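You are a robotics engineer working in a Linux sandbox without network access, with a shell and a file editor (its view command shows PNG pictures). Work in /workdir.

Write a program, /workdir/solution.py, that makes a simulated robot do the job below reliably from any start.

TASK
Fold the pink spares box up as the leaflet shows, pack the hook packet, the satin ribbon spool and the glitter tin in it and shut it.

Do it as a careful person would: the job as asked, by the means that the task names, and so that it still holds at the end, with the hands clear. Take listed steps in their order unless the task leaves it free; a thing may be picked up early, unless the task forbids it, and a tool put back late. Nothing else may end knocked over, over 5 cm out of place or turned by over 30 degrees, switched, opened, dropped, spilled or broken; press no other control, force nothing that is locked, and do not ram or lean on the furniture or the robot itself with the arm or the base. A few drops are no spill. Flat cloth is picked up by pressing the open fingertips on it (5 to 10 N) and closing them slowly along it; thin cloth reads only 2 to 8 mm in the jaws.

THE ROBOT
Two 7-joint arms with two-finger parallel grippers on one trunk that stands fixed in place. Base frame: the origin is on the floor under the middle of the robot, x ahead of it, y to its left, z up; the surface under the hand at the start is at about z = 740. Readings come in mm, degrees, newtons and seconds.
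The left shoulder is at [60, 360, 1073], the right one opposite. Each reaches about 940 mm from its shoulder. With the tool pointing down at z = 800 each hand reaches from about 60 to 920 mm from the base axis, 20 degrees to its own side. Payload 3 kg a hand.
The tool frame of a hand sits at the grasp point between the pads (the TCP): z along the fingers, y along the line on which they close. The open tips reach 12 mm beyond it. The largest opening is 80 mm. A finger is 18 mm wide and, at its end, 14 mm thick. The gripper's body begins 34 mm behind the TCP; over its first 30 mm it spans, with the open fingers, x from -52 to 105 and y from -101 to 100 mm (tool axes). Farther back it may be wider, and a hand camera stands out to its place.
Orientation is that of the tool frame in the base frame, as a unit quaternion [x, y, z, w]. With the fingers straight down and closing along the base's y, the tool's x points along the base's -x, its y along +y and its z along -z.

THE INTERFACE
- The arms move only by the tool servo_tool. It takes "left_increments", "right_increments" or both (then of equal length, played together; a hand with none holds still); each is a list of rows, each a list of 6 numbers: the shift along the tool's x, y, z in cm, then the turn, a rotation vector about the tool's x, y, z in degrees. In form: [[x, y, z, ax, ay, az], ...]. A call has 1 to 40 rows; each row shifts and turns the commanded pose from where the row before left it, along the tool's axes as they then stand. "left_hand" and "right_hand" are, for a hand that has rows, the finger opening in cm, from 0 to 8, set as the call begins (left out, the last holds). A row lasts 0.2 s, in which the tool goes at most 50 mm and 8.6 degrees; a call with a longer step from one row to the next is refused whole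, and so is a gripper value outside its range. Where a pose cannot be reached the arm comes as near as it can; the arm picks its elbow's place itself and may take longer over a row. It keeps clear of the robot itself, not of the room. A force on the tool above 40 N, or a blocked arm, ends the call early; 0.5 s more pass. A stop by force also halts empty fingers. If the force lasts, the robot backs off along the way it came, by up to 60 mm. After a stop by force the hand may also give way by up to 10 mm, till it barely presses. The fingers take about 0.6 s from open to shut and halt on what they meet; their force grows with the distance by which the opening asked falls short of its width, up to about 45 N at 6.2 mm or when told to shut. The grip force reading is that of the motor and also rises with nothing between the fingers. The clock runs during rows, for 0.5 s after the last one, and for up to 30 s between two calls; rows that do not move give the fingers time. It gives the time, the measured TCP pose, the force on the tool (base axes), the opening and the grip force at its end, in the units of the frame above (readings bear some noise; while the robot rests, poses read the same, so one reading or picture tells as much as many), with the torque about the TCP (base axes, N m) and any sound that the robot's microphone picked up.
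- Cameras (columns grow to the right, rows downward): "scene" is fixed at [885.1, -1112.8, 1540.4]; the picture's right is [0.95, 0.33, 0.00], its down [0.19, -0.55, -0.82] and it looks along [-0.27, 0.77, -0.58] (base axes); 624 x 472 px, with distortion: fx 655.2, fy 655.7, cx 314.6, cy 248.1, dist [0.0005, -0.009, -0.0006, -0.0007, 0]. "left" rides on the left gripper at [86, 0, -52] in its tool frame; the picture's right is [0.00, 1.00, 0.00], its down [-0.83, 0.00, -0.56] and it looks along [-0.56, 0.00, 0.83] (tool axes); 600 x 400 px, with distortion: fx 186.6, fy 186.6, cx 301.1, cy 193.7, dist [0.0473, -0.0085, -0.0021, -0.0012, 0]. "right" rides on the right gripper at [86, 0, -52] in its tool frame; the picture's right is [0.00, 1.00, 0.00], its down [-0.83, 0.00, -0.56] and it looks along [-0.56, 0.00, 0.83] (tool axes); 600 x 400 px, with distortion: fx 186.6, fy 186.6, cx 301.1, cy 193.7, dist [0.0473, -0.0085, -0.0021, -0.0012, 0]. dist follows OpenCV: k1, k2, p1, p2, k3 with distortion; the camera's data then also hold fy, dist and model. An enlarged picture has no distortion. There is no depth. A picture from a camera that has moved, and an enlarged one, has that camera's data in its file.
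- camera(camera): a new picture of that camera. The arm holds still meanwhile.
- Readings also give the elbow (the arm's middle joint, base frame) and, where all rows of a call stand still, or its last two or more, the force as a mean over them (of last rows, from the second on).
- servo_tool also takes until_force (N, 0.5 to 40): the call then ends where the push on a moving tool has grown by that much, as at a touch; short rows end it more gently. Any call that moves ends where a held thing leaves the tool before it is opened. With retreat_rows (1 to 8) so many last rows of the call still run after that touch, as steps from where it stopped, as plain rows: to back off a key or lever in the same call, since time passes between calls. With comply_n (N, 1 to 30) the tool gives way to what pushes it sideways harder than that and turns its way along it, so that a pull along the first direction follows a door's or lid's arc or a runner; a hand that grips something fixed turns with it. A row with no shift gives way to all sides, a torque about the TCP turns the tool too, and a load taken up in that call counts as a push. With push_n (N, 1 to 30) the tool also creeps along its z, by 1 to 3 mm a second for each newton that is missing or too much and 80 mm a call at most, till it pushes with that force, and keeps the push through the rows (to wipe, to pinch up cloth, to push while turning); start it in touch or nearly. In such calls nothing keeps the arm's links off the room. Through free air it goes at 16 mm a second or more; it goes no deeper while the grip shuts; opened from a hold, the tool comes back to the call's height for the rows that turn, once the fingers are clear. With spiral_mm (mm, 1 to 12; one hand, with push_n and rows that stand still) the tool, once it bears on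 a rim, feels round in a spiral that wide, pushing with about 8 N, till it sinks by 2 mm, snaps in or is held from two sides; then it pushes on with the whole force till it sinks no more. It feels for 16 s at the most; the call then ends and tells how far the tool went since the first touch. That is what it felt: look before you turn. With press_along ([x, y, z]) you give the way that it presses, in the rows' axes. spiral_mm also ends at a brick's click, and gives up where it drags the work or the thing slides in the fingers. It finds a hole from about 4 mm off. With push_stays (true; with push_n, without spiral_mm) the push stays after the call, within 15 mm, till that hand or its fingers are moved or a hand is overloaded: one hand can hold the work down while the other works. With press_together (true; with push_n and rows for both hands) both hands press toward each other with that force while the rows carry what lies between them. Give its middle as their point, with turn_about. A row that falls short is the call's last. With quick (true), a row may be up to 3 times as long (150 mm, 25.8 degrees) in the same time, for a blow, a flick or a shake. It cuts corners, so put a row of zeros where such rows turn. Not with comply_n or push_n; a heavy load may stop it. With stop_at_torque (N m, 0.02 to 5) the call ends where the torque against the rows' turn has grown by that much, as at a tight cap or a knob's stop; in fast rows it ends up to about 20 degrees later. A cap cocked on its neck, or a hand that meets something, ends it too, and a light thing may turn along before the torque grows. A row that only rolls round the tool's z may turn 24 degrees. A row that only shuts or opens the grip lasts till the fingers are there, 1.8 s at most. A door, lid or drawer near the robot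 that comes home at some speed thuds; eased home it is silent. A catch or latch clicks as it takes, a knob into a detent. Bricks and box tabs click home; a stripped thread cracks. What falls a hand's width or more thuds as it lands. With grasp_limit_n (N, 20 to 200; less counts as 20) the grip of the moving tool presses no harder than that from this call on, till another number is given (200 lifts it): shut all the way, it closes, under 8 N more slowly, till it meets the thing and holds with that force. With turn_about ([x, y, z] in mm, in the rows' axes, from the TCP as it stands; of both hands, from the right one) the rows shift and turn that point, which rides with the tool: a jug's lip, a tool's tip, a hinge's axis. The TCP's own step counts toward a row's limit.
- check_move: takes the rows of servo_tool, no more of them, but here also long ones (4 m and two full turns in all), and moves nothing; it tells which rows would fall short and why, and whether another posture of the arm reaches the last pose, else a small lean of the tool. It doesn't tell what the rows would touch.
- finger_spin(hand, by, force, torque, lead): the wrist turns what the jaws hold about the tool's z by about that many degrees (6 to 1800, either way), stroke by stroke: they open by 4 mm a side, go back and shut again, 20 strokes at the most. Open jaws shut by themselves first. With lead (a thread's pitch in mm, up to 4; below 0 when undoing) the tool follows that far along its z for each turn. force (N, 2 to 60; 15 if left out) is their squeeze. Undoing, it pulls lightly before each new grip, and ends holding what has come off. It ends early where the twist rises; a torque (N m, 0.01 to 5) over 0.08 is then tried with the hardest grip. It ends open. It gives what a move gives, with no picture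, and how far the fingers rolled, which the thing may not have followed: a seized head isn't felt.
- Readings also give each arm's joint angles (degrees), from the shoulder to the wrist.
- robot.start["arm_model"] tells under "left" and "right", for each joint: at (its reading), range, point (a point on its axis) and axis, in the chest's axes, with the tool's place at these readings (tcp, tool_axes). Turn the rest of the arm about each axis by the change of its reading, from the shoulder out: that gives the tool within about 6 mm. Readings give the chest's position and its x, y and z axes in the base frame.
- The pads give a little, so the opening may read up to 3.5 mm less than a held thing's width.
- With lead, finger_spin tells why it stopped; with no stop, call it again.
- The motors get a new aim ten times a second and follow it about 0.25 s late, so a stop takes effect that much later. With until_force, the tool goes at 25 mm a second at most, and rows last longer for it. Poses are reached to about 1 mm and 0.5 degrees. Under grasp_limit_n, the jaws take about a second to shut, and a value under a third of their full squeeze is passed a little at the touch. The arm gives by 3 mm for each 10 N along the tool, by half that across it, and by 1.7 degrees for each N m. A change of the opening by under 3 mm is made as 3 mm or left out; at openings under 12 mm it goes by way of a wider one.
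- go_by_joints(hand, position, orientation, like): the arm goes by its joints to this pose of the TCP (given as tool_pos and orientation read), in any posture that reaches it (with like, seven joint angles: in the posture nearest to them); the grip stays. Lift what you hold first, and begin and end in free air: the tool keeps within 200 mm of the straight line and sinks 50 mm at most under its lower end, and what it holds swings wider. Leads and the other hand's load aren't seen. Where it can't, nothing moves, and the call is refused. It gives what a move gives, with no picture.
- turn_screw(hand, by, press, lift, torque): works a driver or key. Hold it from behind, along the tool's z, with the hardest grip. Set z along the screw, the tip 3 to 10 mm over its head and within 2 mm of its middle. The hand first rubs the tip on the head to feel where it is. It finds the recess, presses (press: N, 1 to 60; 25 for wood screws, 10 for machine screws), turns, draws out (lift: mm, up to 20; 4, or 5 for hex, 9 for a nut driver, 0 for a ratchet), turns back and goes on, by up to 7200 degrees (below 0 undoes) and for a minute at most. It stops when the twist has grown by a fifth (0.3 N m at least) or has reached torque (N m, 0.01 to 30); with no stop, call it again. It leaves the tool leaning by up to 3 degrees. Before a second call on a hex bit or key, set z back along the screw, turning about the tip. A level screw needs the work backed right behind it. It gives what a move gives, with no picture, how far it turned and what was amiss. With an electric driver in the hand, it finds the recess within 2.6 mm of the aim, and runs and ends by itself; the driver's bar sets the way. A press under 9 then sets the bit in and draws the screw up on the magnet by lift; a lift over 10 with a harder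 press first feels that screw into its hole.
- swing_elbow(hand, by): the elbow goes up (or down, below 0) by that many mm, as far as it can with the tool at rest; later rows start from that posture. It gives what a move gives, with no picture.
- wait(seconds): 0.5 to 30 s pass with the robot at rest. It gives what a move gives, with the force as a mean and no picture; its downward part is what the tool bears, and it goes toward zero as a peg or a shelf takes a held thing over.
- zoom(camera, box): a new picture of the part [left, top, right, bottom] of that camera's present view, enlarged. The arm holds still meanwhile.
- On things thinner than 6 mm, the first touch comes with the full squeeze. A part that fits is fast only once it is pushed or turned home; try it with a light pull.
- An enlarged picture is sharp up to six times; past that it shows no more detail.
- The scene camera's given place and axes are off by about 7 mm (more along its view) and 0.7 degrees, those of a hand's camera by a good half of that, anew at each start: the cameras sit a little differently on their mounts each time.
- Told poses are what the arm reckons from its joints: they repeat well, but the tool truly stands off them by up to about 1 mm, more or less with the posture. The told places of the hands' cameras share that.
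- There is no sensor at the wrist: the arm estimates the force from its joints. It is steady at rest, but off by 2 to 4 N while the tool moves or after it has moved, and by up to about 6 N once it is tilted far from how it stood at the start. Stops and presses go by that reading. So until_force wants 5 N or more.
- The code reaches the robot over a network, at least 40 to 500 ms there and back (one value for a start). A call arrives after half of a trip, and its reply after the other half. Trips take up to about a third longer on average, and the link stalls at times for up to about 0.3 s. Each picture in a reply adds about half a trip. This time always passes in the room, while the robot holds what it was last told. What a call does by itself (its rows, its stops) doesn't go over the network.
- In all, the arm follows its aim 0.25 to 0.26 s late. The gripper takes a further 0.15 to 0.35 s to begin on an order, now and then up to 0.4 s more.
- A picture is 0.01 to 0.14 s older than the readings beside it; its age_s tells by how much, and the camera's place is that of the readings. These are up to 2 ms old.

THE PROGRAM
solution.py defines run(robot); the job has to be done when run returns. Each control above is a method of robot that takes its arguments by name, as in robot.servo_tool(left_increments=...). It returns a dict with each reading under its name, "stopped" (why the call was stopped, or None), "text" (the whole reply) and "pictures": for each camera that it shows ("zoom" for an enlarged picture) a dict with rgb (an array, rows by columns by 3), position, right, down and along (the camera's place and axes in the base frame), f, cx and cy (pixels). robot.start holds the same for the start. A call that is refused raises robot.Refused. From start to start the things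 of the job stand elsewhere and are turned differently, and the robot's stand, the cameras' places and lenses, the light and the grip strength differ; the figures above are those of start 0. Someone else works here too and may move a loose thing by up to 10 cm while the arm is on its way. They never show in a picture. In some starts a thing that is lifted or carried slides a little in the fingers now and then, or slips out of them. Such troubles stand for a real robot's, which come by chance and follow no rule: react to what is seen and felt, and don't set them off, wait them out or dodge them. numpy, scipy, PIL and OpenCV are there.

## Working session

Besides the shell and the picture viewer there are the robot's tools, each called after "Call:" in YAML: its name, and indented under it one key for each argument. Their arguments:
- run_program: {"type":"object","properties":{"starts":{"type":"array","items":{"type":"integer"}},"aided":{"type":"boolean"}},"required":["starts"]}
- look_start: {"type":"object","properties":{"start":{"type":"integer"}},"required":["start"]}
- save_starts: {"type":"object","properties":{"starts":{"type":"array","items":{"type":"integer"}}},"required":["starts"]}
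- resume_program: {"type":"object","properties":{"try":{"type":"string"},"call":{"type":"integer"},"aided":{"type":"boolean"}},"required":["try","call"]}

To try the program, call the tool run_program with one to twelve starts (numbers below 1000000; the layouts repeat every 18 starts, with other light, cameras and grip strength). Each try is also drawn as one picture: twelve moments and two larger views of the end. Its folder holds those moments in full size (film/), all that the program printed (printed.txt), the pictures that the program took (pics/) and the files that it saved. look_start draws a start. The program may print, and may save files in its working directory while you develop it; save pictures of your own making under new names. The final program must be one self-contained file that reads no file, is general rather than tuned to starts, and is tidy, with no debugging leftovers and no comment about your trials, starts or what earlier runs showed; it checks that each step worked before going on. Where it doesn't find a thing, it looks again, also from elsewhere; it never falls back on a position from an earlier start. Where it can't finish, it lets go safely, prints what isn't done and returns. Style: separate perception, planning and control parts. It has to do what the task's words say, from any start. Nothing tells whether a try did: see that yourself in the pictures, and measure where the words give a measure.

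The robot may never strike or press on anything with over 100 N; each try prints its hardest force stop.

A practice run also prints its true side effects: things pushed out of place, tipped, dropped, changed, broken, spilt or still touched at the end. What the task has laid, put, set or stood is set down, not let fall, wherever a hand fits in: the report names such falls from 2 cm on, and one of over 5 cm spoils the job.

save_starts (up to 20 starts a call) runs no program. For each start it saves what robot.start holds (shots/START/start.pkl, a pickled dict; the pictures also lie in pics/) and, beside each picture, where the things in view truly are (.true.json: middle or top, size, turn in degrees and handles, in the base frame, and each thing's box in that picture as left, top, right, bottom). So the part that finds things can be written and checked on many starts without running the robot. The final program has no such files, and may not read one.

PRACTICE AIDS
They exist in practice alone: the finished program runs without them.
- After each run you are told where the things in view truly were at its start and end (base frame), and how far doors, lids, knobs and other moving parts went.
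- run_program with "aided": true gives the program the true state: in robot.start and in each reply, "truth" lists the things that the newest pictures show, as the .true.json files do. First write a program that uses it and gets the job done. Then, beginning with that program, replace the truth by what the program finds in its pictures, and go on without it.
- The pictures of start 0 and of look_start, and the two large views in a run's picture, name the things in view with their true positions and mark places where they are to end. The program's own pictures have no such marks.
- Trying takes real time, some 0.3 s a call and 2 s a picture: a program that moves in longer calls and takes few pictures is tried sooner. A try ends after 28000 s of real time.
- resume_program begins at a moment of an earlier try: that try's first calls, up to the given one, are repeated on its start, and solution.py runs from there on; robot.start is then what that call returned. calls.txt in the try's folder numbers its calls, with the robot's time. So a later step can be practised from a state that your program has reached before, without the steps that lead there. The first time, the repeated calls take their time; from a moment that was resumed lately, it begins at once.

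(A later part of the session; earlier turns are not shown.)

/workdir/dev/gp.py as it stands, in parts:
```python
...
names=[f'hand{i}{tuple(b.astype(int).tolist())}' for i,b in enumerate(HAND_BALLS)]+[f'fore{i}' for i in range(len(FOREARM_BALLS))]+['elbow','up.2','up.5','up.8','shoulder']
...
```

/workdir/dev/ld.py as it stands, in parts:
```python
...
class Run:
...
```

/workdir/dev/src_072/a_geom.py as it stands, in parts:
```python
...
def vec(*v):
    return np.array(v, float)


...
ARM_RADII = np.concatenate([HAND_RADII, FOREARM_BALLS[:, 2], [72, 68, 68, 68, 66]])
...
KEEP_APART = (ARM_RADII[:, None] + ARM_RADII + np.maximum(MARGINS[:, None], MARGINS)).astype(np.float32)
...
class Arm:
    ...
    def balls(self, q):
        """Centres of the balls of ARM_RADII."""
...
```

```bash
cd /workdir && sed -n 668,705p src/c_plan.py; cat dev/cl.sh; sh dev/cl.sh 072_start68 190 260 | cut -c1-260
```

```text
        outline = thing.outline() + 5 * Z
        for shift in sorted((length * heading(angle) for length in (35, 70) for angle in range(0, 360, 20)), key=remoteness):
            swept = outline + np.linspace(0, 1, 8)[:, None, None] * shift
            gaps = np.minimum(self.room.distance(swept, thing.name), distance_to_card(box.from_world(swept), box.angles))
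            if (gaps >= np.minimum(gaps[0] - 1, 9)).all() and self.room.on_table(swept[-1]).min() > 15:
                drag = self.alone(box, fetch_ways(box, thing, shift), but=thing.name)
                if drag.cost < 2 * COMFORTABLE and self.transfer(box, Thing(thing.name, thing.foot + shift, thing.yaw), packed, layout).cost < 2 * COMFORTABLE:
                    return shift, drag
        return None

    def bulk(self, reading):
        """Centres and radii of balls that cover both arms as they stand."""
        centres = []
        for hand, arm in self.arms.items():
            p, R = tool_pose(reading, hand)
            centres += [arm.balls(vec(*reading[hand + '_joint angles'])[None])[0], p + finger_balls(reading[hand + '_grip_width']) @ R.T]
        return np.concatenate(centres), np.tile(np.concatenate([ARM_RADII + 3, FINGER_RADII + 4]), 2)

    def park(self, hand, q, outward=0):
        """A posture drawn back high, turned outward as far as asked if the room allows, and with the hand turned as it is in q."""
        postures = np.array([vec(first, -30, 0, 146, 0, 64, np.clip(q[6], -180, 90)) for first in range(8 - outward, 30, 5)])
        gaps = (self.room.distance(self.arms[hand].balls(postures)) - ARM_RADII).min(1)
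        return postures[np.minimum(gaps, 35).argmax()]

    def clearance(self, hand, q, others, box):
        """For a table of postures, how far the arm is from the other one, the room and the card."""
        arm, flat = self.arms[hand], q.reshape(-1, 7)
        p, R, _, _ = arm.forward(flat)
        balls = arm.balls(flat)
        tips = p[:, None] + np.outer((-1, 0, 1), 40 * Y) @ R.transpose(0, 2, 1)
        bulk, radii = np.concatenate([tips, balls], 1), np.concatenate([[22] * 3, ARM_RADII])
        gaps = np.minimum(self.room.distance(bulk), bulk[..., 2] - box.origin[2]) - radii
        low = bulk[..., 2] < box.origin[2] + 320
        gaps[low] = np.minimum(gaps[low], distance_to_card(box.from_world(bulk[low]), box.angles) + 10 - np.broadcast_to(radii, low.shape)[low])
        return np.minimum(gaps.min(1), gap_between(self.arms[other(hand)].balls(others[None]), balls)).reshape(q.shape[:-1])

    def detours(self, hand, start, goal):
# cl.sh RUN from to [drop-regex]
grep -v '^#' runs/$1/calls.log | awk -v a=$2 -v b=$3 '$1>=a&&$1<=b' | sed -E -e "s/(${4:-be|s})[+-]=[-0-9]* *//g" -e 's/stopped in row/SIR/; s/\((right|left) hand\)//; s/ [0-9]+s / /; s/ se / /; s/  \| / /' | cut -c1-130
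190 l 4 [-111 -105 192] F [2 1 -0] w30 H29 [482 -199 -146] fe-=84 
191 go l 0 [-112 -104 191] F [1 2 1] w30 H28 [482 -199 -146] fe-=84 
192 l 12 [-248 -441 346] F [0 1 -0] w30 H27 [482 -199 -146] 
193 r 6 [2 180 127] F [-1 1 -0] w80 H1 [480 -198 -146] 
194 r 11 [51 103 141] F [2 2 1] w80 H1 [480 -198 -146] fe+=83 fe-=84 
196 r 8 [51 103 16] F [-1 -1 1] w80 H2 [480 -198 -146] fe+=83 fe-=84 
197 r 4 [50 103 15] F [6 -3 24] w80 H2 [480 -198 -146] fe+=83 fe-=84 
198 r 3 [50 103 15] F [0 -2 23] w80 H2 [480 -198 -146] fe+=83 fe-=84 
199 l 4 [-236 -371 319] F [-1 1 0] w30 H23 [480 -198 -146] fe+=83 fe-=84 
200 go l 0 [-236 -371 320] F [3 -0 0] w30 H25 [480 -198 -146] fe+=83 fe-=84 
201 l 16 [-8 -144 139] F [-1 2 2] w30 H23 [480 -198 -146] fe+=83 fe-=84 
204 l 1 [-8 -145 139] F [-1 0 1] w80 H23 [480 -198 -146] fe+=83 fe-=84 
205 l 4 [-7 -140 37] F [-2 1 1] w80 H24 [480 -198 -146] fe+=83 fe-=84 
206 l 5 [-7 -135 15] F [1 -2 3] w80 H25 [480 -198 -146] fe+=83 fe-=84 
207 l 4 [-8 -134 14] F [0 -9 6] w80 H25 [480 -198 -146] fe+=83 fe-=84 
208 l 5 [-9 -129 14] F [-3 -27 14] w80 H25 [483 -202 -146] fe+=83 fe-=84 
209 l 6 [-9 -119 42] F [-4 -23 10] w80 H28 [484 -204 -146] fe+=83 fe-=84 inner=20 top=14
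210 l 8 [-9 -105 57] F [-4 -9 6] w80 H28 [484 -204 -146] fe+=83 fe-=84 inner=43 top=14
211 l 13 [-9 -101 60] F [-3 -9 11] w80 H27 left hand out of reach, approa:row 1 (row 1: the arm would meet the other arm; short by
212 l 4 [-9 -101 60] F [-2 -9 11] w80 H28 left hand out of reach, approa:row 1 (row 1: the arm would meet the other arm; short by 
215 l 4 [-78 -139 130] F [1 0 1] w80 H24 [483 -201 -146] fe-=84 inner=28 
216 go l 0 [-79 -139 134] F [0 -0 -1] w80 H24 [483 -201 -146] fe-=84 inner=28 
217 l 11 [-222 -426 346] F [-0 1 1] w80 H24 [483 -201 -146] fe+=83 fe-=84 
218 r 6 [50 99 15] F [1 1 -0] w80 H2 SIR 2 : F at 40 N [482 -201 -146] fe+=83 fe-=84 
219 r 6 [53 97 134] F [0 -2 -1] w80 H2 [481 -200 -146] fe+=83 fe-=84 
220 r 8 [205 231 294] F [-0 0 -1] w80 H1 [481 -200 -146] fe+=83 
221 go r 0 [207 230 294] F [-1 -1 -0] w80 H1 [481 -200 -146] fe+=83 
222 r 4 [284 242 347] F [-1 -2 1] w80 H1 [481 -200 -146] 
223 l 14 [-73 -62 284] F [-1 1 0] w80 H3 [481 -200 -146] fe+=83 fe-=84 inner=28 
224 go l 0 [-73 -61 286] F [-1 0 -2] w80 H2 [481 -200 -146] fe+=83 fe-=84 inner=28 
225 l 6 [70 21 209] F [0 1 1] w80 H2 [481 -200 -146] fe+=83 fe-=84 
227 l 2 [43 12 221] F [-0 2 0] w80 H1 [481 -200 -146] fe+=83 fe-=84 inner=28 
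228 go l 0 [44 12 221] F [1 -1 0] w80 H1 [481 -200 -146] fe+=83 fe-=84 inner=28 
229 l 17 [-246 -450 346] F [0 3 1] w80 H1 [481 -200 -146] 
230 go r 0 [284 242 347] F [3 0 2] w80 H1 [481 -200 -146] 
231 r 22 [-70 20 210] F [2 -1 0] w80 H2 [481 -200 -146] fe+=83 fe-=84 
233 go r 0 [-70 24 210] F [1 -1 -2] w80 H2 [481 -200 -146] fe+=83 fe-=84 
234 r 15 [0 104 141] F [-2 -1 0] w80 H2 [481 -200 -146] fe+=83 fe-=84 
236 r 8 [-1 103 15] F [1 -2 1] w80 H1 [481 -200 -146] fe+=83 fe-=84 
237 r 4 [-1 103 15] F [8 -5 23] w80 H1 [481 -200 -146] fe+=83 fe-=84 
238 r 3 [-1 103 15] F [5 -2 25] w80 H1 [481 -200 -146] fe+=83 fe-=84 
239 l 3 [-231 -393 321] F [0 1 -0] w80 H25 [481 -200 -146] fe+=83 fe-=84 
240 go l 0 [-232 -393 322] F [-1 0 1] w80 H25 [481 -200 -146] fe+=83 fe-=84 
241 l 11 [0 -190 144] F [1 2 0] w80 H24 [481 -200 -146] inner=27 
244 l 1 [-1 -191 144] F [1 1 2] w0 H25 [481 -200 -146] inner=27 
245 l 6 [1 -189 20] F [0 1 1] w0 H25 [481 -200 -146] fe+=83 fe-=84 inner=27
246 l 22 [0 -122 50] F [0 1 -0] w0 H4 SIR 21 : F at 40 N [491 -212 -146] back=2 front=27 fe+=83 fe-=83 inner=41 top=5
247 r 4 [-2 107 15] F [8 -2 24] w80 H1 [491 -212 -146] front=29 fe+=83 fe-=83 inner=40 top=5
248 r 3 [-2 107 15] F [2 10 22] w80 H1 [491 -212 -146] front=29 fe+=83 fe-=83 inner=41 top=5
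249 l 6 [0 -115 43] F [-0 0 -0] w0 H1 SIR 6 : F at 40 N [499 -223 -146] front=25 fe+=83 fe-=83 inner=39 top=4
250 r 4 [-3 108 15] F [6 -4 23] w80 H1 [499 -223 -146] front=26 fe+=83 fe-=83 inner=39 top=5
251 r 3 [-2 106 15] F [-1 9 24] w79 H2 [498 -221 -146] front=25 fe+=83 fe-=83 inner=42 top=5
252 l 4 [1 -130 132] F [-0 2 -0] w0 H24 [497 -221 -146] front=12 inner=29 
255 l 12 [-235 -397 318] F [1 1 1] w0 H25 [497 -221 -146] front=12 fe+=83 fe-=83 
256 go l 0 [-234 -397 318] F [-1 2 2] w0 H25 [497 -221 -146] front=12 fe+=83 fe-=83 
257 l 3 [-244 -471 346] F [1 3 2] w0 H25 [497 -221 -146] front=12 fe+=83 fe-=83 
258 r 6 [5 76 133] F [-0 -0 -2] w80 H2 [494 -220 -146] front=12 fe+=83 fe-=83 
259 r 9 [213 220 306] F [-1 -1 -1] w80 H2 [494 -220 -146] fe+=83 
260 go r 0 [214 219 306] F [1 0 -0] w80 H2 [494 -220 -146] fe+=83 
```

```bash
cd /workdir && grep -c CHECK runs/072*/log.txt; grep -A3 -B3 "CHECK" runs/072*/log.txt | cut -c1-200 | head -60; sed -n '/FOLD THE INNER/,/FAILED/p' runs/072_start68/log.txt | head -20 | cut -c1-220; cat dev/h.py
```

```text
runs/072_start68/log.txt:0
runs/072_start73/log.txt:0
runs/072_start74/log.txt:0
runs/072_start75/log.txt:0
runs/072_start77/log.txt:0
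runs/072_start79/log.txt:0
runs/072_start81/log.txt:0
runs/072_start84/log.txt:0
runs/072_start85/log.txt:0
runs/072_start89/log.txt:0
#189 424s FOLD THE INNER WALL OVER
#211 468s ! l left hand out of reach, approa:row 1 (row 1: the arm would meet the other arm; short by 4.0 mm and 2.0 degrees)
#212 469s ! l left hand out of reach, approa:row 1 (row 1: the arm would meet the other arm; short by 8.0 mm and 0.0 degrees)
#212 469s   FAILED l cost 5 hold [52 104] [10 -0 0]
#232 509s FOLD THE INNER WALL OVER
#246 544s ! l stopped in row 21 (left hand): F at 40 N 
#249 550s ! l stopped in row 6 (left hand): F at 40 N 
#252 554s   FAILED l cost 0 hold [0 104] [10 -0 0]
#271 592s FOLD THE INNER WALL OVER
#283 628s ! l stopped in row 22 (left hand): F at 40 N 
#288 641s   ok l cost 0 hold [-52 104] [-10 0 0]
#290 641s   see lr moved 17 off 0.5 sup 0.80 inner 44/30 top -16/1 front 16/14
#307 682s   REVIEW off 1.5 sup 0.92 inner 44/29 top -16/1 front 15/14
#307 682s FOLD THE INNER WALL OVER
#320 718s ! l stopped in row 21 (left hand): F at 40 N 
#323 724s ! l stopped in row 6 (left hand): F at 44 N 
#326 728s   FAILED l cost 0 hold [-59 104] [10 -0 -2]
#345 769s FOLD THE INNER WALL OVER
#356 804s ! l stopped in row 22 (left hand): F at 41 N 
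#361 818s   ok l cost 0 hold [59 104] [-10 0 -2]

# ---- practice harness
import pickle, time, traceback, base64, zlib
np.set_printoptions(precision=1,suppress=True,linewidth=250)
NAMES={'left side':'side-','right side':'side+','left front ear':'front ear-','right front ear':'front ear+','left back ear':'back ear-','right back ear':'back ear+','front wall':'front','wall top':'top','inner wall':'inner','back wall':'back','lid':'lid','lid flap':'flap','left lid wing':'wing-','right lid wing':'wing+'}
def short(n): return n.replace('front ear','fe').replace('back ear','be').replace('side','s').replace('wing','w')
def iv(v): return '['+' '.join(f'{x:.0f}' for x in np.ravel(v))+']'
class Spy:
    def __init__(s,robot): s.r=robot; s.start=dict(robot.start); s.Refused=robot.Refused; s.T={}; s.fresh={}; s.n=0; s.t=0; s.take(robot.start); s.t0=time.time(); s.pics={}
    def take(s,r):
        tr=r.get('truth'); s.t=r.get('time',s.t)
        if tr:
            things=tr['things'] if isinstance(tr,dict) and 'things' in tr else tr
            if isinstance(things,dict): things=[t for v in things.values() for t in (v['things'] if isinstance(v,dict) else v)]
            s.fresh={}
            for t in things:
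                n=t['name'].replace('pink spares box ',''); s.T[NAMES.get(n,n)]=t; s.fresh[NAMES.get(n,n)]=t
    def angles(s): return {k:t['now'] for k,t in s.fresh.items() if 'now' in t}
    def ang(s): return ' '.join(f'{short(k)}={v:.0f}' for k,v in sorted(s.angles().items()) if abs(v)>1.5)
    def box(s,angles):
        if 'pink spares box' not in s.fresh: return None
        t=s.fresh['pink spares box']; b=Box(*t['centre'][:2],t['yaw'],{**angles,**s.angles()}); A=[];B=[]
        for n,(R,tt) in panel_frames(b.angles).items():
            if n in s.fresh and n in('side+','side-','front','back','lid','flap') and all(q in s.fresh for q in {'lid':['back'],'flap':['back','lid']}.get(n,[])): A.append((R@PANELS[n].hinge+tt)[:2]); B.append(s.fresh[n]['pivot'][:2])
        if len(A)>=2:
            A=np.array(A+[[0,0]]);B=np.array(B+[t['centre'][:2]]); a=A-A.mean(0); c=B-B.mean(0)
            yaw=np.degrees(np.arctan2((a[:,0]*c[:,1]-a[:,1]*c[:,0]).sum(),(a*c).sum())); o=B.mean(0)-rot(Z,yaw)[:2,:2]@A.mean(0); b=Box(*o,yaw,b.angles)
        return b
    def __getattr__(s,name):
        f=getattr(s.r,name)
        def call(**k):
            s.n+=1
            try: r=f(**k)
            except s.Refused as e:
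                s.say(name,'REFUSED',str(e)[:90]); raise
            s.take(r); s.text=r.get('text','')
            if name not in('camera','zoom','check_move'):
                h=k.get('hand') or ('left' if 'left_increments' in k else 'right'); bx=s.T.get('pink spares box',{})
                odd=((r['stopped'] or '').replace('the force on the tool passed its limit','F').split('(the readings')[0][:110]+' '.join(kk[:30]+':'+str(v)[:90] for kk,v in r.items() if 'out of reach' in kk or kk=='heard'))
                print(s.n,f"{r['time']:.0f}s",name[:2],h[0],len(k.get(h+'_increments',[])),iv(s.job.box.from_world(np.array(r[h+'_tool_pos'])) if s.job.box else r[h+'_tool_pos']),'F',iv(s.job.box.R.T@r[h+'_ft_force'] if s.job.box else 0),f"w{r[h+'_grip_width']:.0f} H{np.linalg.norm(r[other(h)+'_ft_force']):.0f}",odd,'|',iv([*bx.get('centre',[0,0])[:2],bx.get('yaw',0)]),s.ang(),file=open('calls.log','a'))
                if odd: s.say('!',h[0],odd)
            return r
        return call
    def say(s,*a):
        for f in('log.txt','calls.log'): print(f'#{s.n} {s.t:.0f}s',*a,file=open(f,'a'))
def plain(b): return None if b is None else (*b.origin[:2],b.yaw,dict(b.angles),b.origin[2])
def keep(**k): pickle.dump(k,open('data.pkl','ab'))
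def wrap(cls,name):
    def deco(f):
        old=getattr(cls,name); setattr(cls,name,lambda *a,**k:f(old,*a,**k))
    return deco
def run(robot):
    spy=Spy(robot); say=spy.say
    if 'STATE' in globals(): S=pickle.loads(zlib.decompress(base64.b64decode(STATE))); spy.start={**S['start'],**spy.start}; spy.n=S['n']
    job=spy.job=Job(spy); cloud=[]; keep(kind='start',start={k:v for k,v in spy.start.items() if k not in('pictures','truth')})
    @wrap(Eyes,'view')
    def _(old,E,hand):
        r=E.hands.note(spy.camera(camera=hand)); pic=r['pictures'][hand]; v=View(pic,E.hands.mounts[hand],E.planner.bulk(E.hands.reading)); v.n=spy.n; v.truth=spy.angles(); v.true=spy.box({})
        keep(kind='view',n=spy.n,hand=hand,pic={**pic,'rgb':cv2.imencode('.jpg',pic['rgb'],[cv2.IMWRITE_JPEG_QUALITY,98,cv2.IMWRITE_JPEG_SAMPLING_FACTOR,cv2.IMWRITE_JPEG_SAMPLING_FACTOR_444])[1]},reading={k:x for k,x in E.hands.reading.items() if k[:4] in('left','righ')},true=plain(v.true),things={k:spy.fresh[k] for k in SHAPES if k in spy.fresh})
        return v
    @wrap(Eyes,'track')
    def _(old,E,hands,creases={}):
        exp=E.box; th=dict(E.planner.room.things); views=old(E,hands,creases); [say('  thing moved',k[:4],iv(t.foot[:2]),iv(spy.T[k]['centre'])) for k,t in E.planner.room.things.items() if t is not th[k] and k in spy.T]; est=E.box; A={k:x for v in views for k,x in v.truth.items()}; tb=next((v.true for v in views if v.true),None); tb=tb and tb.changed({**exp.angles,**A})
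        keep(kind='track',views=[v.n for v in views],expected=plain(exp),creases=list(creases),span=creases,true=plain(tb),seen=A,mounts=E.hands.mounts,est=plain(est))
        off=est.apart(tb) if tb else 0; bad=[k for k in set(creases)|set(A) if k in A and abs(A[k]-est.angles.get(k,0))>7]
        if creases or off>3.5 or est.apart(exp)>5: say('  see',''.join(h[0] for h in hands),f'moved {est.apart(exp):.0f} off {off:.1f} sup {spy.fit.support:.2f}',*[f"{short(k)} {est.angles.get(k,0):.0f}/{A.get(k,np.nan):.0f}" for k in list(creases)[:3]+[k for k in bad if k not in list(creases)[:3]]])
        if CHEAT and tb: E.box=(est if off<3.5 else tb).changed(tb.angles)
        return views
    @wrap(Eyes,'believe')
    def _(old,E,fit): spy.fit=fit; return old(E,fit)
    @wrap(Eyes,'review')
    def _(old,E,creases=()):
        old(E,creases); tb=spy.box(E.box.angles); A=spy.angles(); say('  REVIEW',f'off {E.box.apart(tb) if tb else -1:.1f} sup {spy.fit.support:.2f}',*[f"{short(k)} {E.box.angles.get(k,0):.0f}/{A.get(k,np.nan):.0f}" for k in creases])
    @wrap(Eyes,'map_room')
    def _(old,E,sets,views):
        global furnish
        f=furnish
        def g(p,*a): cloud[:]=[p[np.unique(np.round(p/4),axis=0,return_index=True)[1]].astype(np.float32)]; return f(p,*a)
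        furnish=g; old(E,sets,views); furnish=f; tb=spy.box({})
        say('room',len(views),f'off {E.box.apart(tb) if tb else -1:.1f}',iv([*E.box.origin[:2],E.box.yaw]),*[k[0]+iv(t.foot[:2]-spy.T.get(k,{'centre':np.zeros(3)})['centre'][:2]) for k,t in E.planner.room.things.items()],len(E.planner.room.fixtures))
        pickle.dump(({k:v for k,v in spy.start.items() if k not in('pictures','truth')},cloud[0],plain(E.box)[:3],{k:(t.foot,t.yaw) for k,t in E.planner.room.things.items()}),open('world.pkl','wb'))
    @wrap(Eyes,'spot')
    def _(old,E,views,name,middle,*a):
        ok=old(E,views,name,middle,*a); t=E.planner.room.things.get(name); say('  spot',name[:4],ok,*([iv(t.foot[:2]),iv(spy.T[name]['centre']) if name in spy.T else ''] if ok else [])); keep(kind='spot',views=[v.n for v in views],name=name,middle=middle); return ok
    @wrap(Eyes,'in_box')
    def _(old,E,views,packed,name):
        r=old(E,views,packed,name); t=r.get(name); say('  in box',name[:4],t and iv(t.foot[:2]),iv(E.box.from_world(np.array(spy.T[name]['centre'],float))) if name in spy.T else ''); keep(kind='in_box',views=[v.n for v in views],name=name,box=plain(E.box)); return r
    @wrap(Hands,'can_follow')
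    def _(old,H,c,b):
        ok=old(H,c,b)
        if not ok: say('  CHECK',c.hand,f'cost {c.cost:.0f}',spy.text[:150])
        return ok
    @wrap(Job,'make')
    def _(old,J,stroke): say(stroke.what.upper()); return old(J,stroke)
    @wrap(Job,'follow')
    def _(old,J,c,out):
        h=J.hands.holding; ok=old(J,c,out); say(f'  {"ok" if ok else "FAILED"} {c.hand[0]} cost {c.cost:.0f}',*(['hold',iv(h.legs[0].keys[-1].p[:2]),iv(10*h.legs[0].keys[-1].R[:,0])] if h else [])); return ok
    @wrap(Hands,'travel')
    def _(old,H,hand,*a):
        ok=old(H,hand,*a)
        if not ok:
            P=H.planner; say('  NO WAY',hand,iv(P.clearance(hand,np.array([H.joints(hand),a[0]]),H.joints(other(hand)),a[1])),iv(H.joints(hand)),iv(a[0]),iv(H.joints(other(hand))))
        return ok
    @wrap(Planner,'better_place')
    def _(old,P,box,strain):
        t=time.time(); m=old(P,box,strain)
        if m or time.time()-t>15: say('MOVE',*([iv(m[0][:2]),m[1]] if m else ['none']),f'{time.time()-t:.0f}s')
        return m
    @wrap(Planner,'transfer')
    def _(old,P,*a):
        r=old(P,*a); spy.transfer=r; return r
    @wrap(Job,'pick')
    def _(old,J,name):
        say('PICK',name); r=old(J,name); say('  ',r and (r.pick.hand,tuple(r.grip)),f'cost {spy.transfer.cost:.0f}',r and J.hands.width(r.pick.hand)); return r
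    count=[0]
    def step(old,J,what):
        count[0]+=1
        if 'STATE' in globals() and count[0]<S['count']: return
        if count[0]>LAST: raise Unfinished('practice stop')
        H=J.hands; h=H.holding
        keep(kind='state',n=spy.n,count=count[0],start={k:v for k,v in spy.start.items() if k not in('pictures','truth')},mounts=J.hands.mounts,box=plain(J.box),cloud=cloud[0],flat=spy.flat,things={k:(t.foot,t.yaw) for k,t in J.planner.room.things.items()},packed={k:(t.foot,t.yaw) for k,t in J.packed.items()},layout=J.layout,aim=H.aim,holding=h and h.hand,reading={k:x for k,x in H.reading.items() if k[:4] in('left','righ')})
        print(f'#{spy.n} step {count[0]} real {time.time()-spy.t0:.0f}',file=open('calls.log','a')); return old(J,what)
    wrap(Job,'do')(step); wrap(Job,'pack')(step)
    @wrap(Eyes,'survey')
    def _(old,E):
        if 'STATE' not in globals():
            ok=old(E); spy.flat=(plain(E.box),{k:(t.foot,t.yaw) for k,t in E.planner.room.things.items()}) if ok else None; return ok
        J=job; E.hands.mounts={k:np.append(m,[0,0])[:8] for k,m in S['mounts'].items()}; E.box=Box(*S['box']); cloud[:]=[S['cloud']]; spy.flat=S['flat']; T=lambda d:{k:Thing(k,*v) for k,v in d.items()}
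        J.planner.room=furnish(S['cloud'].astype(float),Box(*S['flat'][0]),T(S['flat'][1])); J.planner.room.things=T(S['things']); J.packed=T(S['packed']); J.layout=S['layout']; J.hands.aim=S['aim']; J.hands.reading={**S['reading'],**J.hands.reading}
        if S['holding']: J.hands.holding=Choice(0,S['holding'],[Leg([Key(np.zeros(3),np.eye(3),{})],0,{'hold':20})],J.hands.joints(S['holding'])[None]); J.hands.let_go(J.box)
        return True
    try: job.run(); say('DONE',spy.ang())
    except (Unfinished,robot.Refused) as e: say('UNFINISHED',e); print('unfinished',e)
    except Exception: say('CRASH',traceback.format_exc()[-900:])
    job.withdraw(); say('end real',round(time.time()-spy.t0))
```

```bash
cd /workdir && cat dev/gp.py; cat dev/ld.py; sed -n '/^class Arm/,$p' src/a_geom.py; grep -n "ARM_BALLS\|HAND_BALLS\|ARM_RADII\|HAND_RADII" src/a_geom.py
```

```text
exec(open('/workdir/dev/ld.py').read())
names=[f'hand{i}{tuple(b.astype(int).tolist())}' for i,b in enumerate(HAND_BALLS)]+[f'fore{i}' for i in range(len(FOREARM_BALLS))]+['elbow','up.2','up.5','up.8','shoulder']
def show(run,n,hand,path,tilt=None):
    r=Run(run); rd=r.V[n]['reading']; t=[t for t in r.tracks if n in t['views']][0]; b=Box(*t['est']); arm=r.pl.arms[hand]
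    q=vec(*rd[hand+'_joint angles']); qo=vec(*rd[other(hand)+'_joint angles']); p0,R=tool_pose(rd,hand)
    P=[p0]+[b.to_world(vec(*x)) for x in path]; P=np.concatenate([np.linspace(a,c,8) for a,c in zip(P,P[1:])])
    Q,_=arm.track(P[None],np.tile(R,(1,len(P),1,1)),q[None]); q=Q[0,-1]
    A=arm.balls(q[None])[0]; B=r.pl.arms[other(hand)].balls(qo[None])[0]
    D=np.linalg.norm(A[:,None]-B,axis=-1); G=D-KEEP_APART; print(run,q,qo)
    for k in np.argsort(G.ravel())[:6]:
        i,j=np.unravel_index(k,G.shape); print('  ',names[i],names[j],round(G[i,j]),'raw',round(D[i,j]-ARM_RADII[i]-ARM_RADII[j]))
show('070_start66',477,'right',[(-143,185,16)])
show('070_start68',205,'left',[(-7,-135,15),(-9,-102,60)])
"""helpers for offline work on a run's data.pkl"""
import sys,pickle,time,os
exec(''.join(open(f'/workdir/src/{f}').read() for f in('a_geom.py','b_see.py','b_world.py','c_plan.py')))
np.set_printoptions(precision=1,suppress=True,linewidth=200)
def load(run):
    f=open(f'/workdir/runs/{run}/data.pkl','rb'); D=[]
    while True:
        try: D.append(pickle.load(f))
        except EOFError: return D
def world(n):
    st,P,b,th=pickle.load(open(f'/workdir/dev/worlds/{n}.pkl','rb')); b=Box(*b); pl=Planner(st); pl.room=furnish(P,b,{k:Thing(k,*v) for k,v in th.items()}); return pl,b
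def parts(pl,b,c,states=None):
    arm=pl.arms[c.hand]; B=arm.balls(c.postures); keys=[k for l in c.legs for k in l.keys]; n=len(HAND_RADII)
    card=min((distance_to_card(b.from_world(x[:n]),k.angles or b.angles)-HAND_RADII).min() for x,k in zip(B,keys)); m=np.minimum(c.postures-arm.low,arm.high-c.postures).min(0)
    R=keys[min(5,len(keys)-1)].R
    return f'{c.hand[0]}{c.cost:.0f} card{card:.0f} tab{(B[...,2]-ARM_RADII).min()-740:.0f} mar{arm.margin(c.postures).min():.0f}j{m.argmin()+1} room{min((pl.room.distance(B)-ARM_RADII).min(),99):.0f} z{(-10*R[:2,2]).round()}'
def explain(pl,b,p):
    if p.work is None: return 'none'
    A,B=pl.arms[p.work.hand].balls(p.work.postures),pl.arms[p.hold.hand].balls(p.hold.postures[-1:])[0]
    G=(np.linalg.norm(A[:,:,None]-B,axis=-1)-KEEP_APART); k,i,j=np.unravel_index(G.argmin(),G.shape)
    return f'{p.cost:.0f}<gap{G.min():.0f}@{k}:{i},{j} W {parts(pl,b,p.work)} H {parts(pl,b,p.hold)} {p.hold.legs[0].keys[-1].p[:2].round()}>'
def empty():
    pl,b=world(0); pl.room=Room([Block(vec(5000,0,0),np.eye(3),(1,1,1))],np.array([(-2000,-2000),(2000,-2000),(2000,2000),(-2000,2000.)])); return pl
def stroke_at(what):
    ang={}
    for S in folding_steps()+[SHUT]:
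        for s in S:
            if s.what==what: return s,ang
            ang={**ang,**s.leaves}
class Run:
    def __init__(s,name):
        s.name=name; s.D=load(name); s.pl=Planner(s.D[0]['start']); s.V={d['n']:d for d in s.D if d['kind']=='view'}; s.tracks=[d for d in s.D if d['kind']=='track']
        s.mounts=pickle.load(open(f'/tmp/own_{name}.pkl','rb')) if name<'066' and os.path.exists(f'/tmp/own_{name}.pkl') else s.tracks[0]['mounts']; s.mounts={h:np.append(m,[0,0])[:8] for h,m in s.mounts.items()}; s.states=[d for d in s.D if d['kind']=='state']
    def view(s,n):
        d=s.V[n]; v=View({**d['pic'],'rgb':cv2.imdecode(d['pic']['rgb'],1)},s.mounts[d['hand']].copy(),s.pl.bulk(d['reading'])); v.n=n; v.hand=d['hand']; return v
    def room(s):
        S=s.states[0]; return furnish(S['cloud'].astype(float),Box(*S['flat'][0]),{k:Thing(k,*v) for k,v in S['flat'][1].items()})
def wire(v,b,im=None,col=(0,255,0)):
    im=v.rgb.clip(0,255).astype(np.uint8).copy() if im is None else im; pos,ax=v.camera()
    for n,(R,t) in world_frames(b).items():
        P=PANELS[n].outline@R.T+t
        for a,c in zip(P,np.roll(P,-1,0)):
            if min((a-pos)@ax[:,2],(c-pos)@ax[:,2])>8: cv2.line(im,*[tuple(np.round(v.project(p)*16).astype(int).tolist()) for p in(a,c)],col,1,cv2.LINE_AA,4)
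    return im
def sheet(ims,cols,scale=1,labels=None,path='/workdir/dev/m.png'):
    ims=[cv2.resize(np.ascontiguousarray((i if i.ndim==3 else np.dstack([i*255]*3)).clip(0,255).astype(np.uint8)),None,fx=scale,fy=scale,interpolation=cv2.INTER_AREA) for i in ims]
    for i,l in zip(ims,labels or []): cv2.putText(i,str(l),(4,14),0,.45,(255,255,0),1,cv2.LINE_AA)
    ims+=[ims[0]*0]*(-len(ims)%cols); cv2.imwrite(path,np.vstack([np.hstack(ims[i:i+cols]) for i in range(0,len(ims),cols)])[...,::-1])
class Arm:
    """Kinematics and bulk of one arm. The methods work on stacks of postures."""

    def __init__(self, start, hand):
        model = start['arm_model'][hand]
        chest, at = np.array(start['chest axes'], float).T, np.array(start['chest position'], float)
        self.zero = np.array(model['at'], float)
        self.low, self.high = np.array(model['range'], float).T
        self.axes = np.array([unit(chest @ a) for a in model['axis']])
        self.points = np.array(model['point'], float) @ chest.T + at
        self.tcp, self.tool = chest @ model['tcp'] + at, chest @ np.array(model['tool_axes'], float).T
        self.cross = np.array([np.cross(np.eye(3), a) for a in self.axes])
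        self.shoulder = self.points[0]
        self.inward = -np.sign(self.shoulder[1])

    def forward(self, q):
        """TCP, tool axes, and a point and the axis of each joint."""
        turn = np.radians(q - self.zero)[:, :, None, None]
        turns = np.eye(3) + np.sin(turn) * self.cross + (1 - np.cos(turn)) * (self.cross @ self.cross)
        R, t = np.tile(np.eye(3), (len(q), 1, 1)), np.zeros((len(q), 3))
        points, axes = [], []
        for i in range(7):
            points.append(R @ self.points[i] + t)
            axes.append(R @ self.axes[i])
            R = R @ turns[:, i]
            t = points[-1] - R @ self.points[i]
        return R @ self.tcp + t, R @ self.tool, np.stack(points, 1), np.stack(axes, 1)

    def inverse(self, p, R, q, steps, swivel=None):
        """Postures near q that reach the poses, and by how much they miss them."""
        for step in range(steps):
            tcp, tool, points, axes = self.forward(q)
            error = np.concatenate([(p - tcp) / 300, Rotation.from_matrix(R @ tool.transpose(0, 2, 1)).as_rotvec()], 1)
            Jt = np.concatenate([np.cross(axes, tcp[:, None] - points) / 300, axes], 2)
            J = Jt.transpose(0, 2, 1)
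            dq = np.zeros(q.shape + (1,))
            if swivel is not None and step < steps - 4:
                dq[:, 2, 0] = 0.6 * np.radians(swivel - q[:, 2])
            dq = (dq + Jt @ np.linalg.solve(J @ Jt + 1e-3 * np.eye(6), error[..., None] - J @ dq))[..., 0]
            dq *= np.minimum(1, 0.5 / (np.abs(dq).max(1, keepdims=True) + 1e-9))
            q = np.clip(q + np.degrees(dq), self.low, self.high)
        return q, 300 * np.linalg.norm(error, axis=1)

    def postures(self, p, R, swivel):
        """Elbow-up postures for the poses, with the last joint as near to the middle of its range as can be."""
        q = np.tile(vec(0, 20, 0, 120, 0, 45, 0), (len(p), 1))
        q[:, 0] = self.axes[0, 2] * np.degrees(np.arctan2(p[:, 1] - self.shoulder[1], p[:, 0] - self.shoulder[0]))
        _, tool, _, axes = self.forward(q)
        roll = np.degrees(np.arctan2((R[:, :, 0] * tool[:, :, 1]).sum(1), (R[:, :, 0] * tool[:, :, 0]).sum(1)))
        roll *= (axes[:, 6] * tool[:, :, 2]).sum(1)
        middle = (self.low[6] + self.high[6]) / 2
        q[:, 6] = np.clip((roll - middle + 180) % 360 - 180 + middle, self.low[6], self.high[6])
        return self.inverse(p, R, q, 22, swivel)

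    def track(self, p, R, q):
        """The postures in which the servo would follow rows of poses from postures q, and by how much it would miss each."""
        path, misses = [q], [np.zeros(len(q))]
        for i in range(1, p.shape[1]):
            shift, turn = np.abs(p[:, i] - p[:, i - 1]).max(), np.abs(R[:, i] - R[:, i - 1]).max()
            q, miss = self.inverse(p[:, i], R[:, i], q, 5 if shift > 25 or turn > 0.1 else 3) if shift + turn > 1e-6 else (q, misses[-1])
            path.append(q)
            misses.append(miss)
        return np.stack(path, 1), np.stack(misses, 1)

    def spread(self, stops, count=None):
        """Postures along straight lines from stop to stop, closer together toward both ends."""
        stops = np.array(stops)
        steps = np.maximum(np.abs(np.diff(stops, axis=0)).max(1) / 12, np.linalg.norm(np.diff(self.forward(stops)[0], axis=0), axis=1) / 40)
        marks = np.append(0, np.cumsum(steps + 1e-6))
        share = np.linspace(0, 1, count or int(marks[-1]) + 3)
        share = share / 2 + (1 - np.cos(np.pi * share)) / 4
        return np.column_stack([np.interp(share * marks[-1], marks, joint) for joint in stops.T])

    def margin(self, q):
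        """Degrees left to the nearest joint limit or to a stretched elbow."""
        return np.minimum(np.minimum(q - self.low, self.high - q).min(-1), q[..., 3] - 32)

    def balls(self, q):
        """Centres of the balls of ARM_RADII."""
        tcp, tool, points, axes = self.forward(q)
        elbow, wrist = points[:, 3], points[:, 4]
        along = axes[:, 4] * np.sign(((wrist - elbow) * axes[:, 4]).sum(1))[:, None]
        links = [wrist + a * along + self.inward * b * axes[:, 5] for a, b, _ in FOREARM_BALLS]
        links += [elbow] + [self.shoulder + k * (points[:, 2] - self.shoulder) for k in (0.2, 0.5, 0.8)] + [self.shoulder + 74 * self.inward * axes[:, 1]]
        hand = tcp[:, None] + HAND_BALLS[:, :3] @ tool.transpose(0, 2, 1)
        return np.concatenate([hand, np.stack(links, 1)], 1)

    def apart(self, q, other):
        """How far any part of the arm is from where it would be in another posture."""
        return np.linalg.norm(np.subtract(*self.balls(np.array([q, other]))), axis=1).max()


def gap_between(sweep, stands):
    """Least room to spare between the sweep of one arm and each of the stands of the other (stacks of ball centres)."""
    centres, others = ((balls - sweep[0, 0]).reshape(-1, 3).astype(np.float32) for balls in (sweep, stands))
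    squares = (centres ** 2).sum(1)[:, None] - 2 * centres @ others.T
    nearest = squares.reshape(sweep.shape[:2] + stands.shape[:2]).min(0) + (others ** 2).sum(1).reshape(stands.shape[:2])
    return (np.sqrt(np.abs(nearest)) - KEEP_APART[:, None]).min((0, 2))
269:HAND_BALLS = _hand_balls()
270:HAND_RADII = HAND_BALLS[:, 3]
272:FOREARM_BALLS = np.array([(0, -25, 52), (0, 20, 55), (0, 72, 53), (-55, 62, 52), (-115, 48, 54), (-175, 32, 58),
274:ARM_RADII = np.concatenate([HAND_RADII, FOREARM_BALLS[:, 2], [72, 68, 68, 68, 66]])
275:MARGINS = np.select([ARM_RADII > 65, ARM_RADII > 40], [33, 13])       # the robot insists on these gaps at its upper arms and other links
276:KEEP_APART = (ARM_RADII[:, None] + ARM_RADII + np.maximum(MARGINS[:, None], MARGINS)).astype(np.float32)
364:        """Centres of the balls of ARM_RADII."""
368:        links = [wrist + a * along + self.inward * b * axes[:, 5] for a, b, _ in FOREARM_BALLS]
370:        hand = tcp[:, None] + HAND_BALLS[:, :3] @ tool.transpose(0, 2, 1)
```

```bash
cd /workdir && ls runs/072_start68; sed -n 200,215p runs/072_start68/calls.txt | cut -c1-400; grep -h "meet the other arm" runs/0[5-7]*/log.txt | cut -c1-150 | head -20; grep -l "meet the other arm" runs/0[5-7]*/log.txt
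```

```text
calls.log
calls.txt
data.pkl
film
film.png
log.txt
pics
printed.txt
solution.py
world.pkl
200 448.6 s go_by_joints
201 452.7 s servo_tool
202 453.0 s camera
203 453.7 s check_move
204 455.4 s servo_tool
205 457.0 s servo_tool
206 458.9 s servo_tool
207 460.6 s servo_tool
208 462.4 s servo_tool
209 464.5 s servo_tool
210 466.9 s servo_tool
211 467.9 s servo_tool
212 469.1 s servo_tool
213 469.4 s camera
214 470.0 s camera
215 472.6 s servo_tool
14 15s servo l 11 [ 510.1 -215.7  914.9] F [-0.  1. -0.] w 80.0  left han:row 11 (row 11: the arm would meet the other arm; short by 11.0 mm and 1.0 d
14 14s servo l 11 [ 549.5 -196.9  922.9] F [-1. -4. -2.] w 80.0  left han:row 11 (row 11: the arm would meet the other arm; short by 24.0 mm and 3.0 d
18 21s servo l 8 [ 572.8 -168.3  952.6] F [-0.  1.  0.] w 80.0  left han:row 8 (row 8: the arm would meet the other arm; short by 22.0 mm and 1.0 degr
#262 551s ! r right hand out of reach, appro:row 3 (row 3: the arm would meet the other arm; short by 17.0 mm and 1.0 degrees)
#74 174s ! r right hand out of reach, appro:row 5 (row 5: the arm would meet the other arm; short by 7.0 mm and 0.0 degrees)
#75 174s ! r right hand out of reach, appro:row 1 (row 1: the arm would meet the other arm; short by 8.0 mm and 0.0 degrees)
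#280 604s ! l left hand out of reach, approa:row 2 (row 2: the arm would meet the other arm; short by 16.0 mm and 1.0 degrees)
#337 640s ! r stopped in row 3 (left hand): F at 40 N right hand out of reach, appro:row 2 (row 2: the arm would meet the other arm; short by 17.0 mm 
#340 644s ! r stopped in row 3 (right hand): F at 40 N right hand out of reach, appro:row 2 (row 2: the arm would meet the other arm; short by 14.0 mm
#345 648s ! l stopped in row 3 (left hand): the arm was blocked (arm near the other arm); the commanded pose is now the measleft hand out of reach, ap
#176 372s ! r right hand out of reach, appro:row 6 (row 6: the arm would meet the other arm; short by 22.0 mm and 0.0 degrees)
#177 378s ! r right hand out of reach, appro:row 1 (row 1: the arm would meet the other arm; short by 14.0 mm and 2.0 degrees)
#178 378s ! r right hand out of reach, appro:row 1 (row 1: the arm would meet the other arm; short by 15.0 mm and 2.0 degrees)
#207 430s ! r right hand out of reach, appro:row 6 (row 6: the arm would meet the other arm; short by 21.0 mm and 0.0 degrees)
#255 526s ! r right hand out of reach, appro:row 6 (row 6: the arm would meet the other arm; short by 26.0 mm and 0.0 degrees)
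#256 529s ! r right hand out of reach, appro:row 1 (row 1: the arm would meet the other arm; short by 20.0 mm and 2.0 degrees)
#257 530s ! r right hand out of reach, appro:row 1 (row 1: the arm would meet the other arm; short by 23.0 mm and 2.0 degrees)
#258 531s ! r right hand out of reach, appro:row 1 (row 1: the arm would meet the other arm; short by 23.0 mm and 2.0 degrees)
#259 532s ! r right hand out of reach, appro:row 1 (row 1: the arm would meet the other arm; short by 23.0 mm and 2.0 degrees)
#289 588s ! r right hand out of reach, appro:row 3 (row 3: the arm would meet the other arm; short by 11.0 mm and 3.0 degrees)
runs/057_start0/log.txt
runs/057_start13/log.txt
runs/057_start2/log.txt
runs/058_start1/log.txt
runs/058_start13/log.txt
runs/058_start3/log.txt
runs/061_start5/log.txt
runs/061_start8/log.txt
runs/061_start9/log.txt
runs/062_start12/log.txt
runs/062_start16/log.txt
runs/065_start1/log.txt
runs/065_start7/log.txt
runs/066_start5/log.txt
runs/066_start8/log.txt
runs/070_start66/log.txt
runs/070_start68/log.txt
runs/072_start68/log.txt
```

```bash
cd /workdir/dev && export OMP_NUM_THREADS=1 OPENBLAS_NUM_THREADS=1 && sed -i '$d' gp.py && cat >> gp.py <<'E'
r=Run('072_start68')
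for n in (202,213):
    rd=r.V[n]['reading']; q=vec(*rd['left_joint angles']); qo=vec(*rd['right_joint angles'])
    A=r.pl.arms['left'].balls(q[None])[0]; B=r.pl.arms['right'].balls(qo[None])[0]
    D=np.linalg.norm(A[:,None]-B,axis=-1); G=D-KEEP_APART; print(n,q,qo)
    for k in np.argsort(G.ravel())[:6]:
        i,j=np.unravel_index(k,G.shape); print('  ',names[i],names[j],round(G[i,j]),'raw',round(D[i,j]-ARM_RADII[i]-ARM_RADII[j]))
E
python gp.py; sed -n 255,278p ../src/a_geom.py
```

```text
070_start66 [  26.8   18.7    2.   159.7   64.4    0.9 -111.5] [ 49.6  36.3   2.3 119.8  -3.1  23.7 -50.1]
   fore2 hand30(0, 0, -217, 46) -7 raw 6
   fore2 fore2 -5 raw 8
   fore2 hand29(0, 0, -182, 46) -3 raw 10
   fore2 hand31(0, 0, -252, 46) 1 raw 14
   fore3 hand31(0, 0, -252, 46) 6 raw 19
   fore2 hand28(0, 0, -147, 46) 11 raw 24
202 [ 51.   17.1   0.4 128.3  -0.2  31.8 -94.3] [ 12.7  24.7  -4.2 145.7  11.1   9.7 -36.5]
   hand16(0, 75, -87, 27) fore2 17 raw 30
   hand9(0, 81, -53, 20) fore2 22 raw 35
   hand27(0, 80, -127, 20) fore2 32 raw 45
   hand8(0, 63, -53, 20) fore2 33 raw 46
   hand15(0, 50, -87, 27) fore2 34 raw 47
   hand27(0, 80, -127, 20) fore3 35 raw 48
213 [ 50.6  32.3   1.  118.5  -0.9  25.5 -93.8] [ 12.   24.9  -4.3 145.3  11.2   9.7 -36.8]
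   hand27(0, 80, -127, 20) fore2 10 raw 23
   hand16(0, 75, -87, 27) fore2 22 raw 35
   hand28(0, 0, -147, 46) fore2 28 raw 41
   hand29(0, 0, -182, 46) fore2 31 raw 44
   hand15(0, 50, -87, 27) fore2 32 raw 45
   hand9(0, 81, -53, 20) hand16(0, 75, -87, 27) 38 raw 38
        return -(points[..., :2] @ self.borders[:, :2].T + self.borders[:, 2]).max(-1)


# ======================================================================== the arms

def _hand_balls():
    """Balls (x, y, z, radius in the tool frame) that fill the hand and the link that carries it."""
    balls = [(0, y, 66, 20) for y in range(-81, 82, 18)] + [(0, y, 100, 27) for y in range(-75, 76, 25)]
    balls += [(-39, y, h, 16) for y in (-22, 0, 22) for h in (70, 86)]
    balls += [(96, 0, 77, 19), (70, 0, 90, 8), (48, 0, 100, 8), (0, -62, 163, 28), (0, 80, 140, 20)]
    balls += [(0, 0, h, 46) for h in (160, 195, 230, 265)]
    return np.array([(x, y, TIP - h, r) for x, y, h, r in balls], float)


HAND_BALLS = _hand_balls()
HAND_RADII = HAND_BALLS[:, 3]
FINGER_RADII = vec(11, 13, 11, 13, 9, 9)
FOREARM_BALLS = np.array([(0, -25, 52), (0, 20, 55), (0, 72, 53), (-55, 62, 52), (-115, 48, 54), (-175, 32, 58),
                          (-60, 0, 50), (-240, 5, 60), (-300, 0, 58)], float)     # along it, inward, radius
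ARM_RADII = np.concatenate([HAND_RADII, FOREARM_BALLS[:, 2], [72, 68, 68, 68, 66]])
MARGINS = np.select([ARM_RADII > 65, ARM_RADII > 40], [33, 13])       # the robot insists on these gaps at its upper arms and other links
KEEP_APART = (ARM_RADII[:, None] + ARM_RADII + np.maximum(MARGINS[:, None], MARGINS)).astype(np.float32)
```

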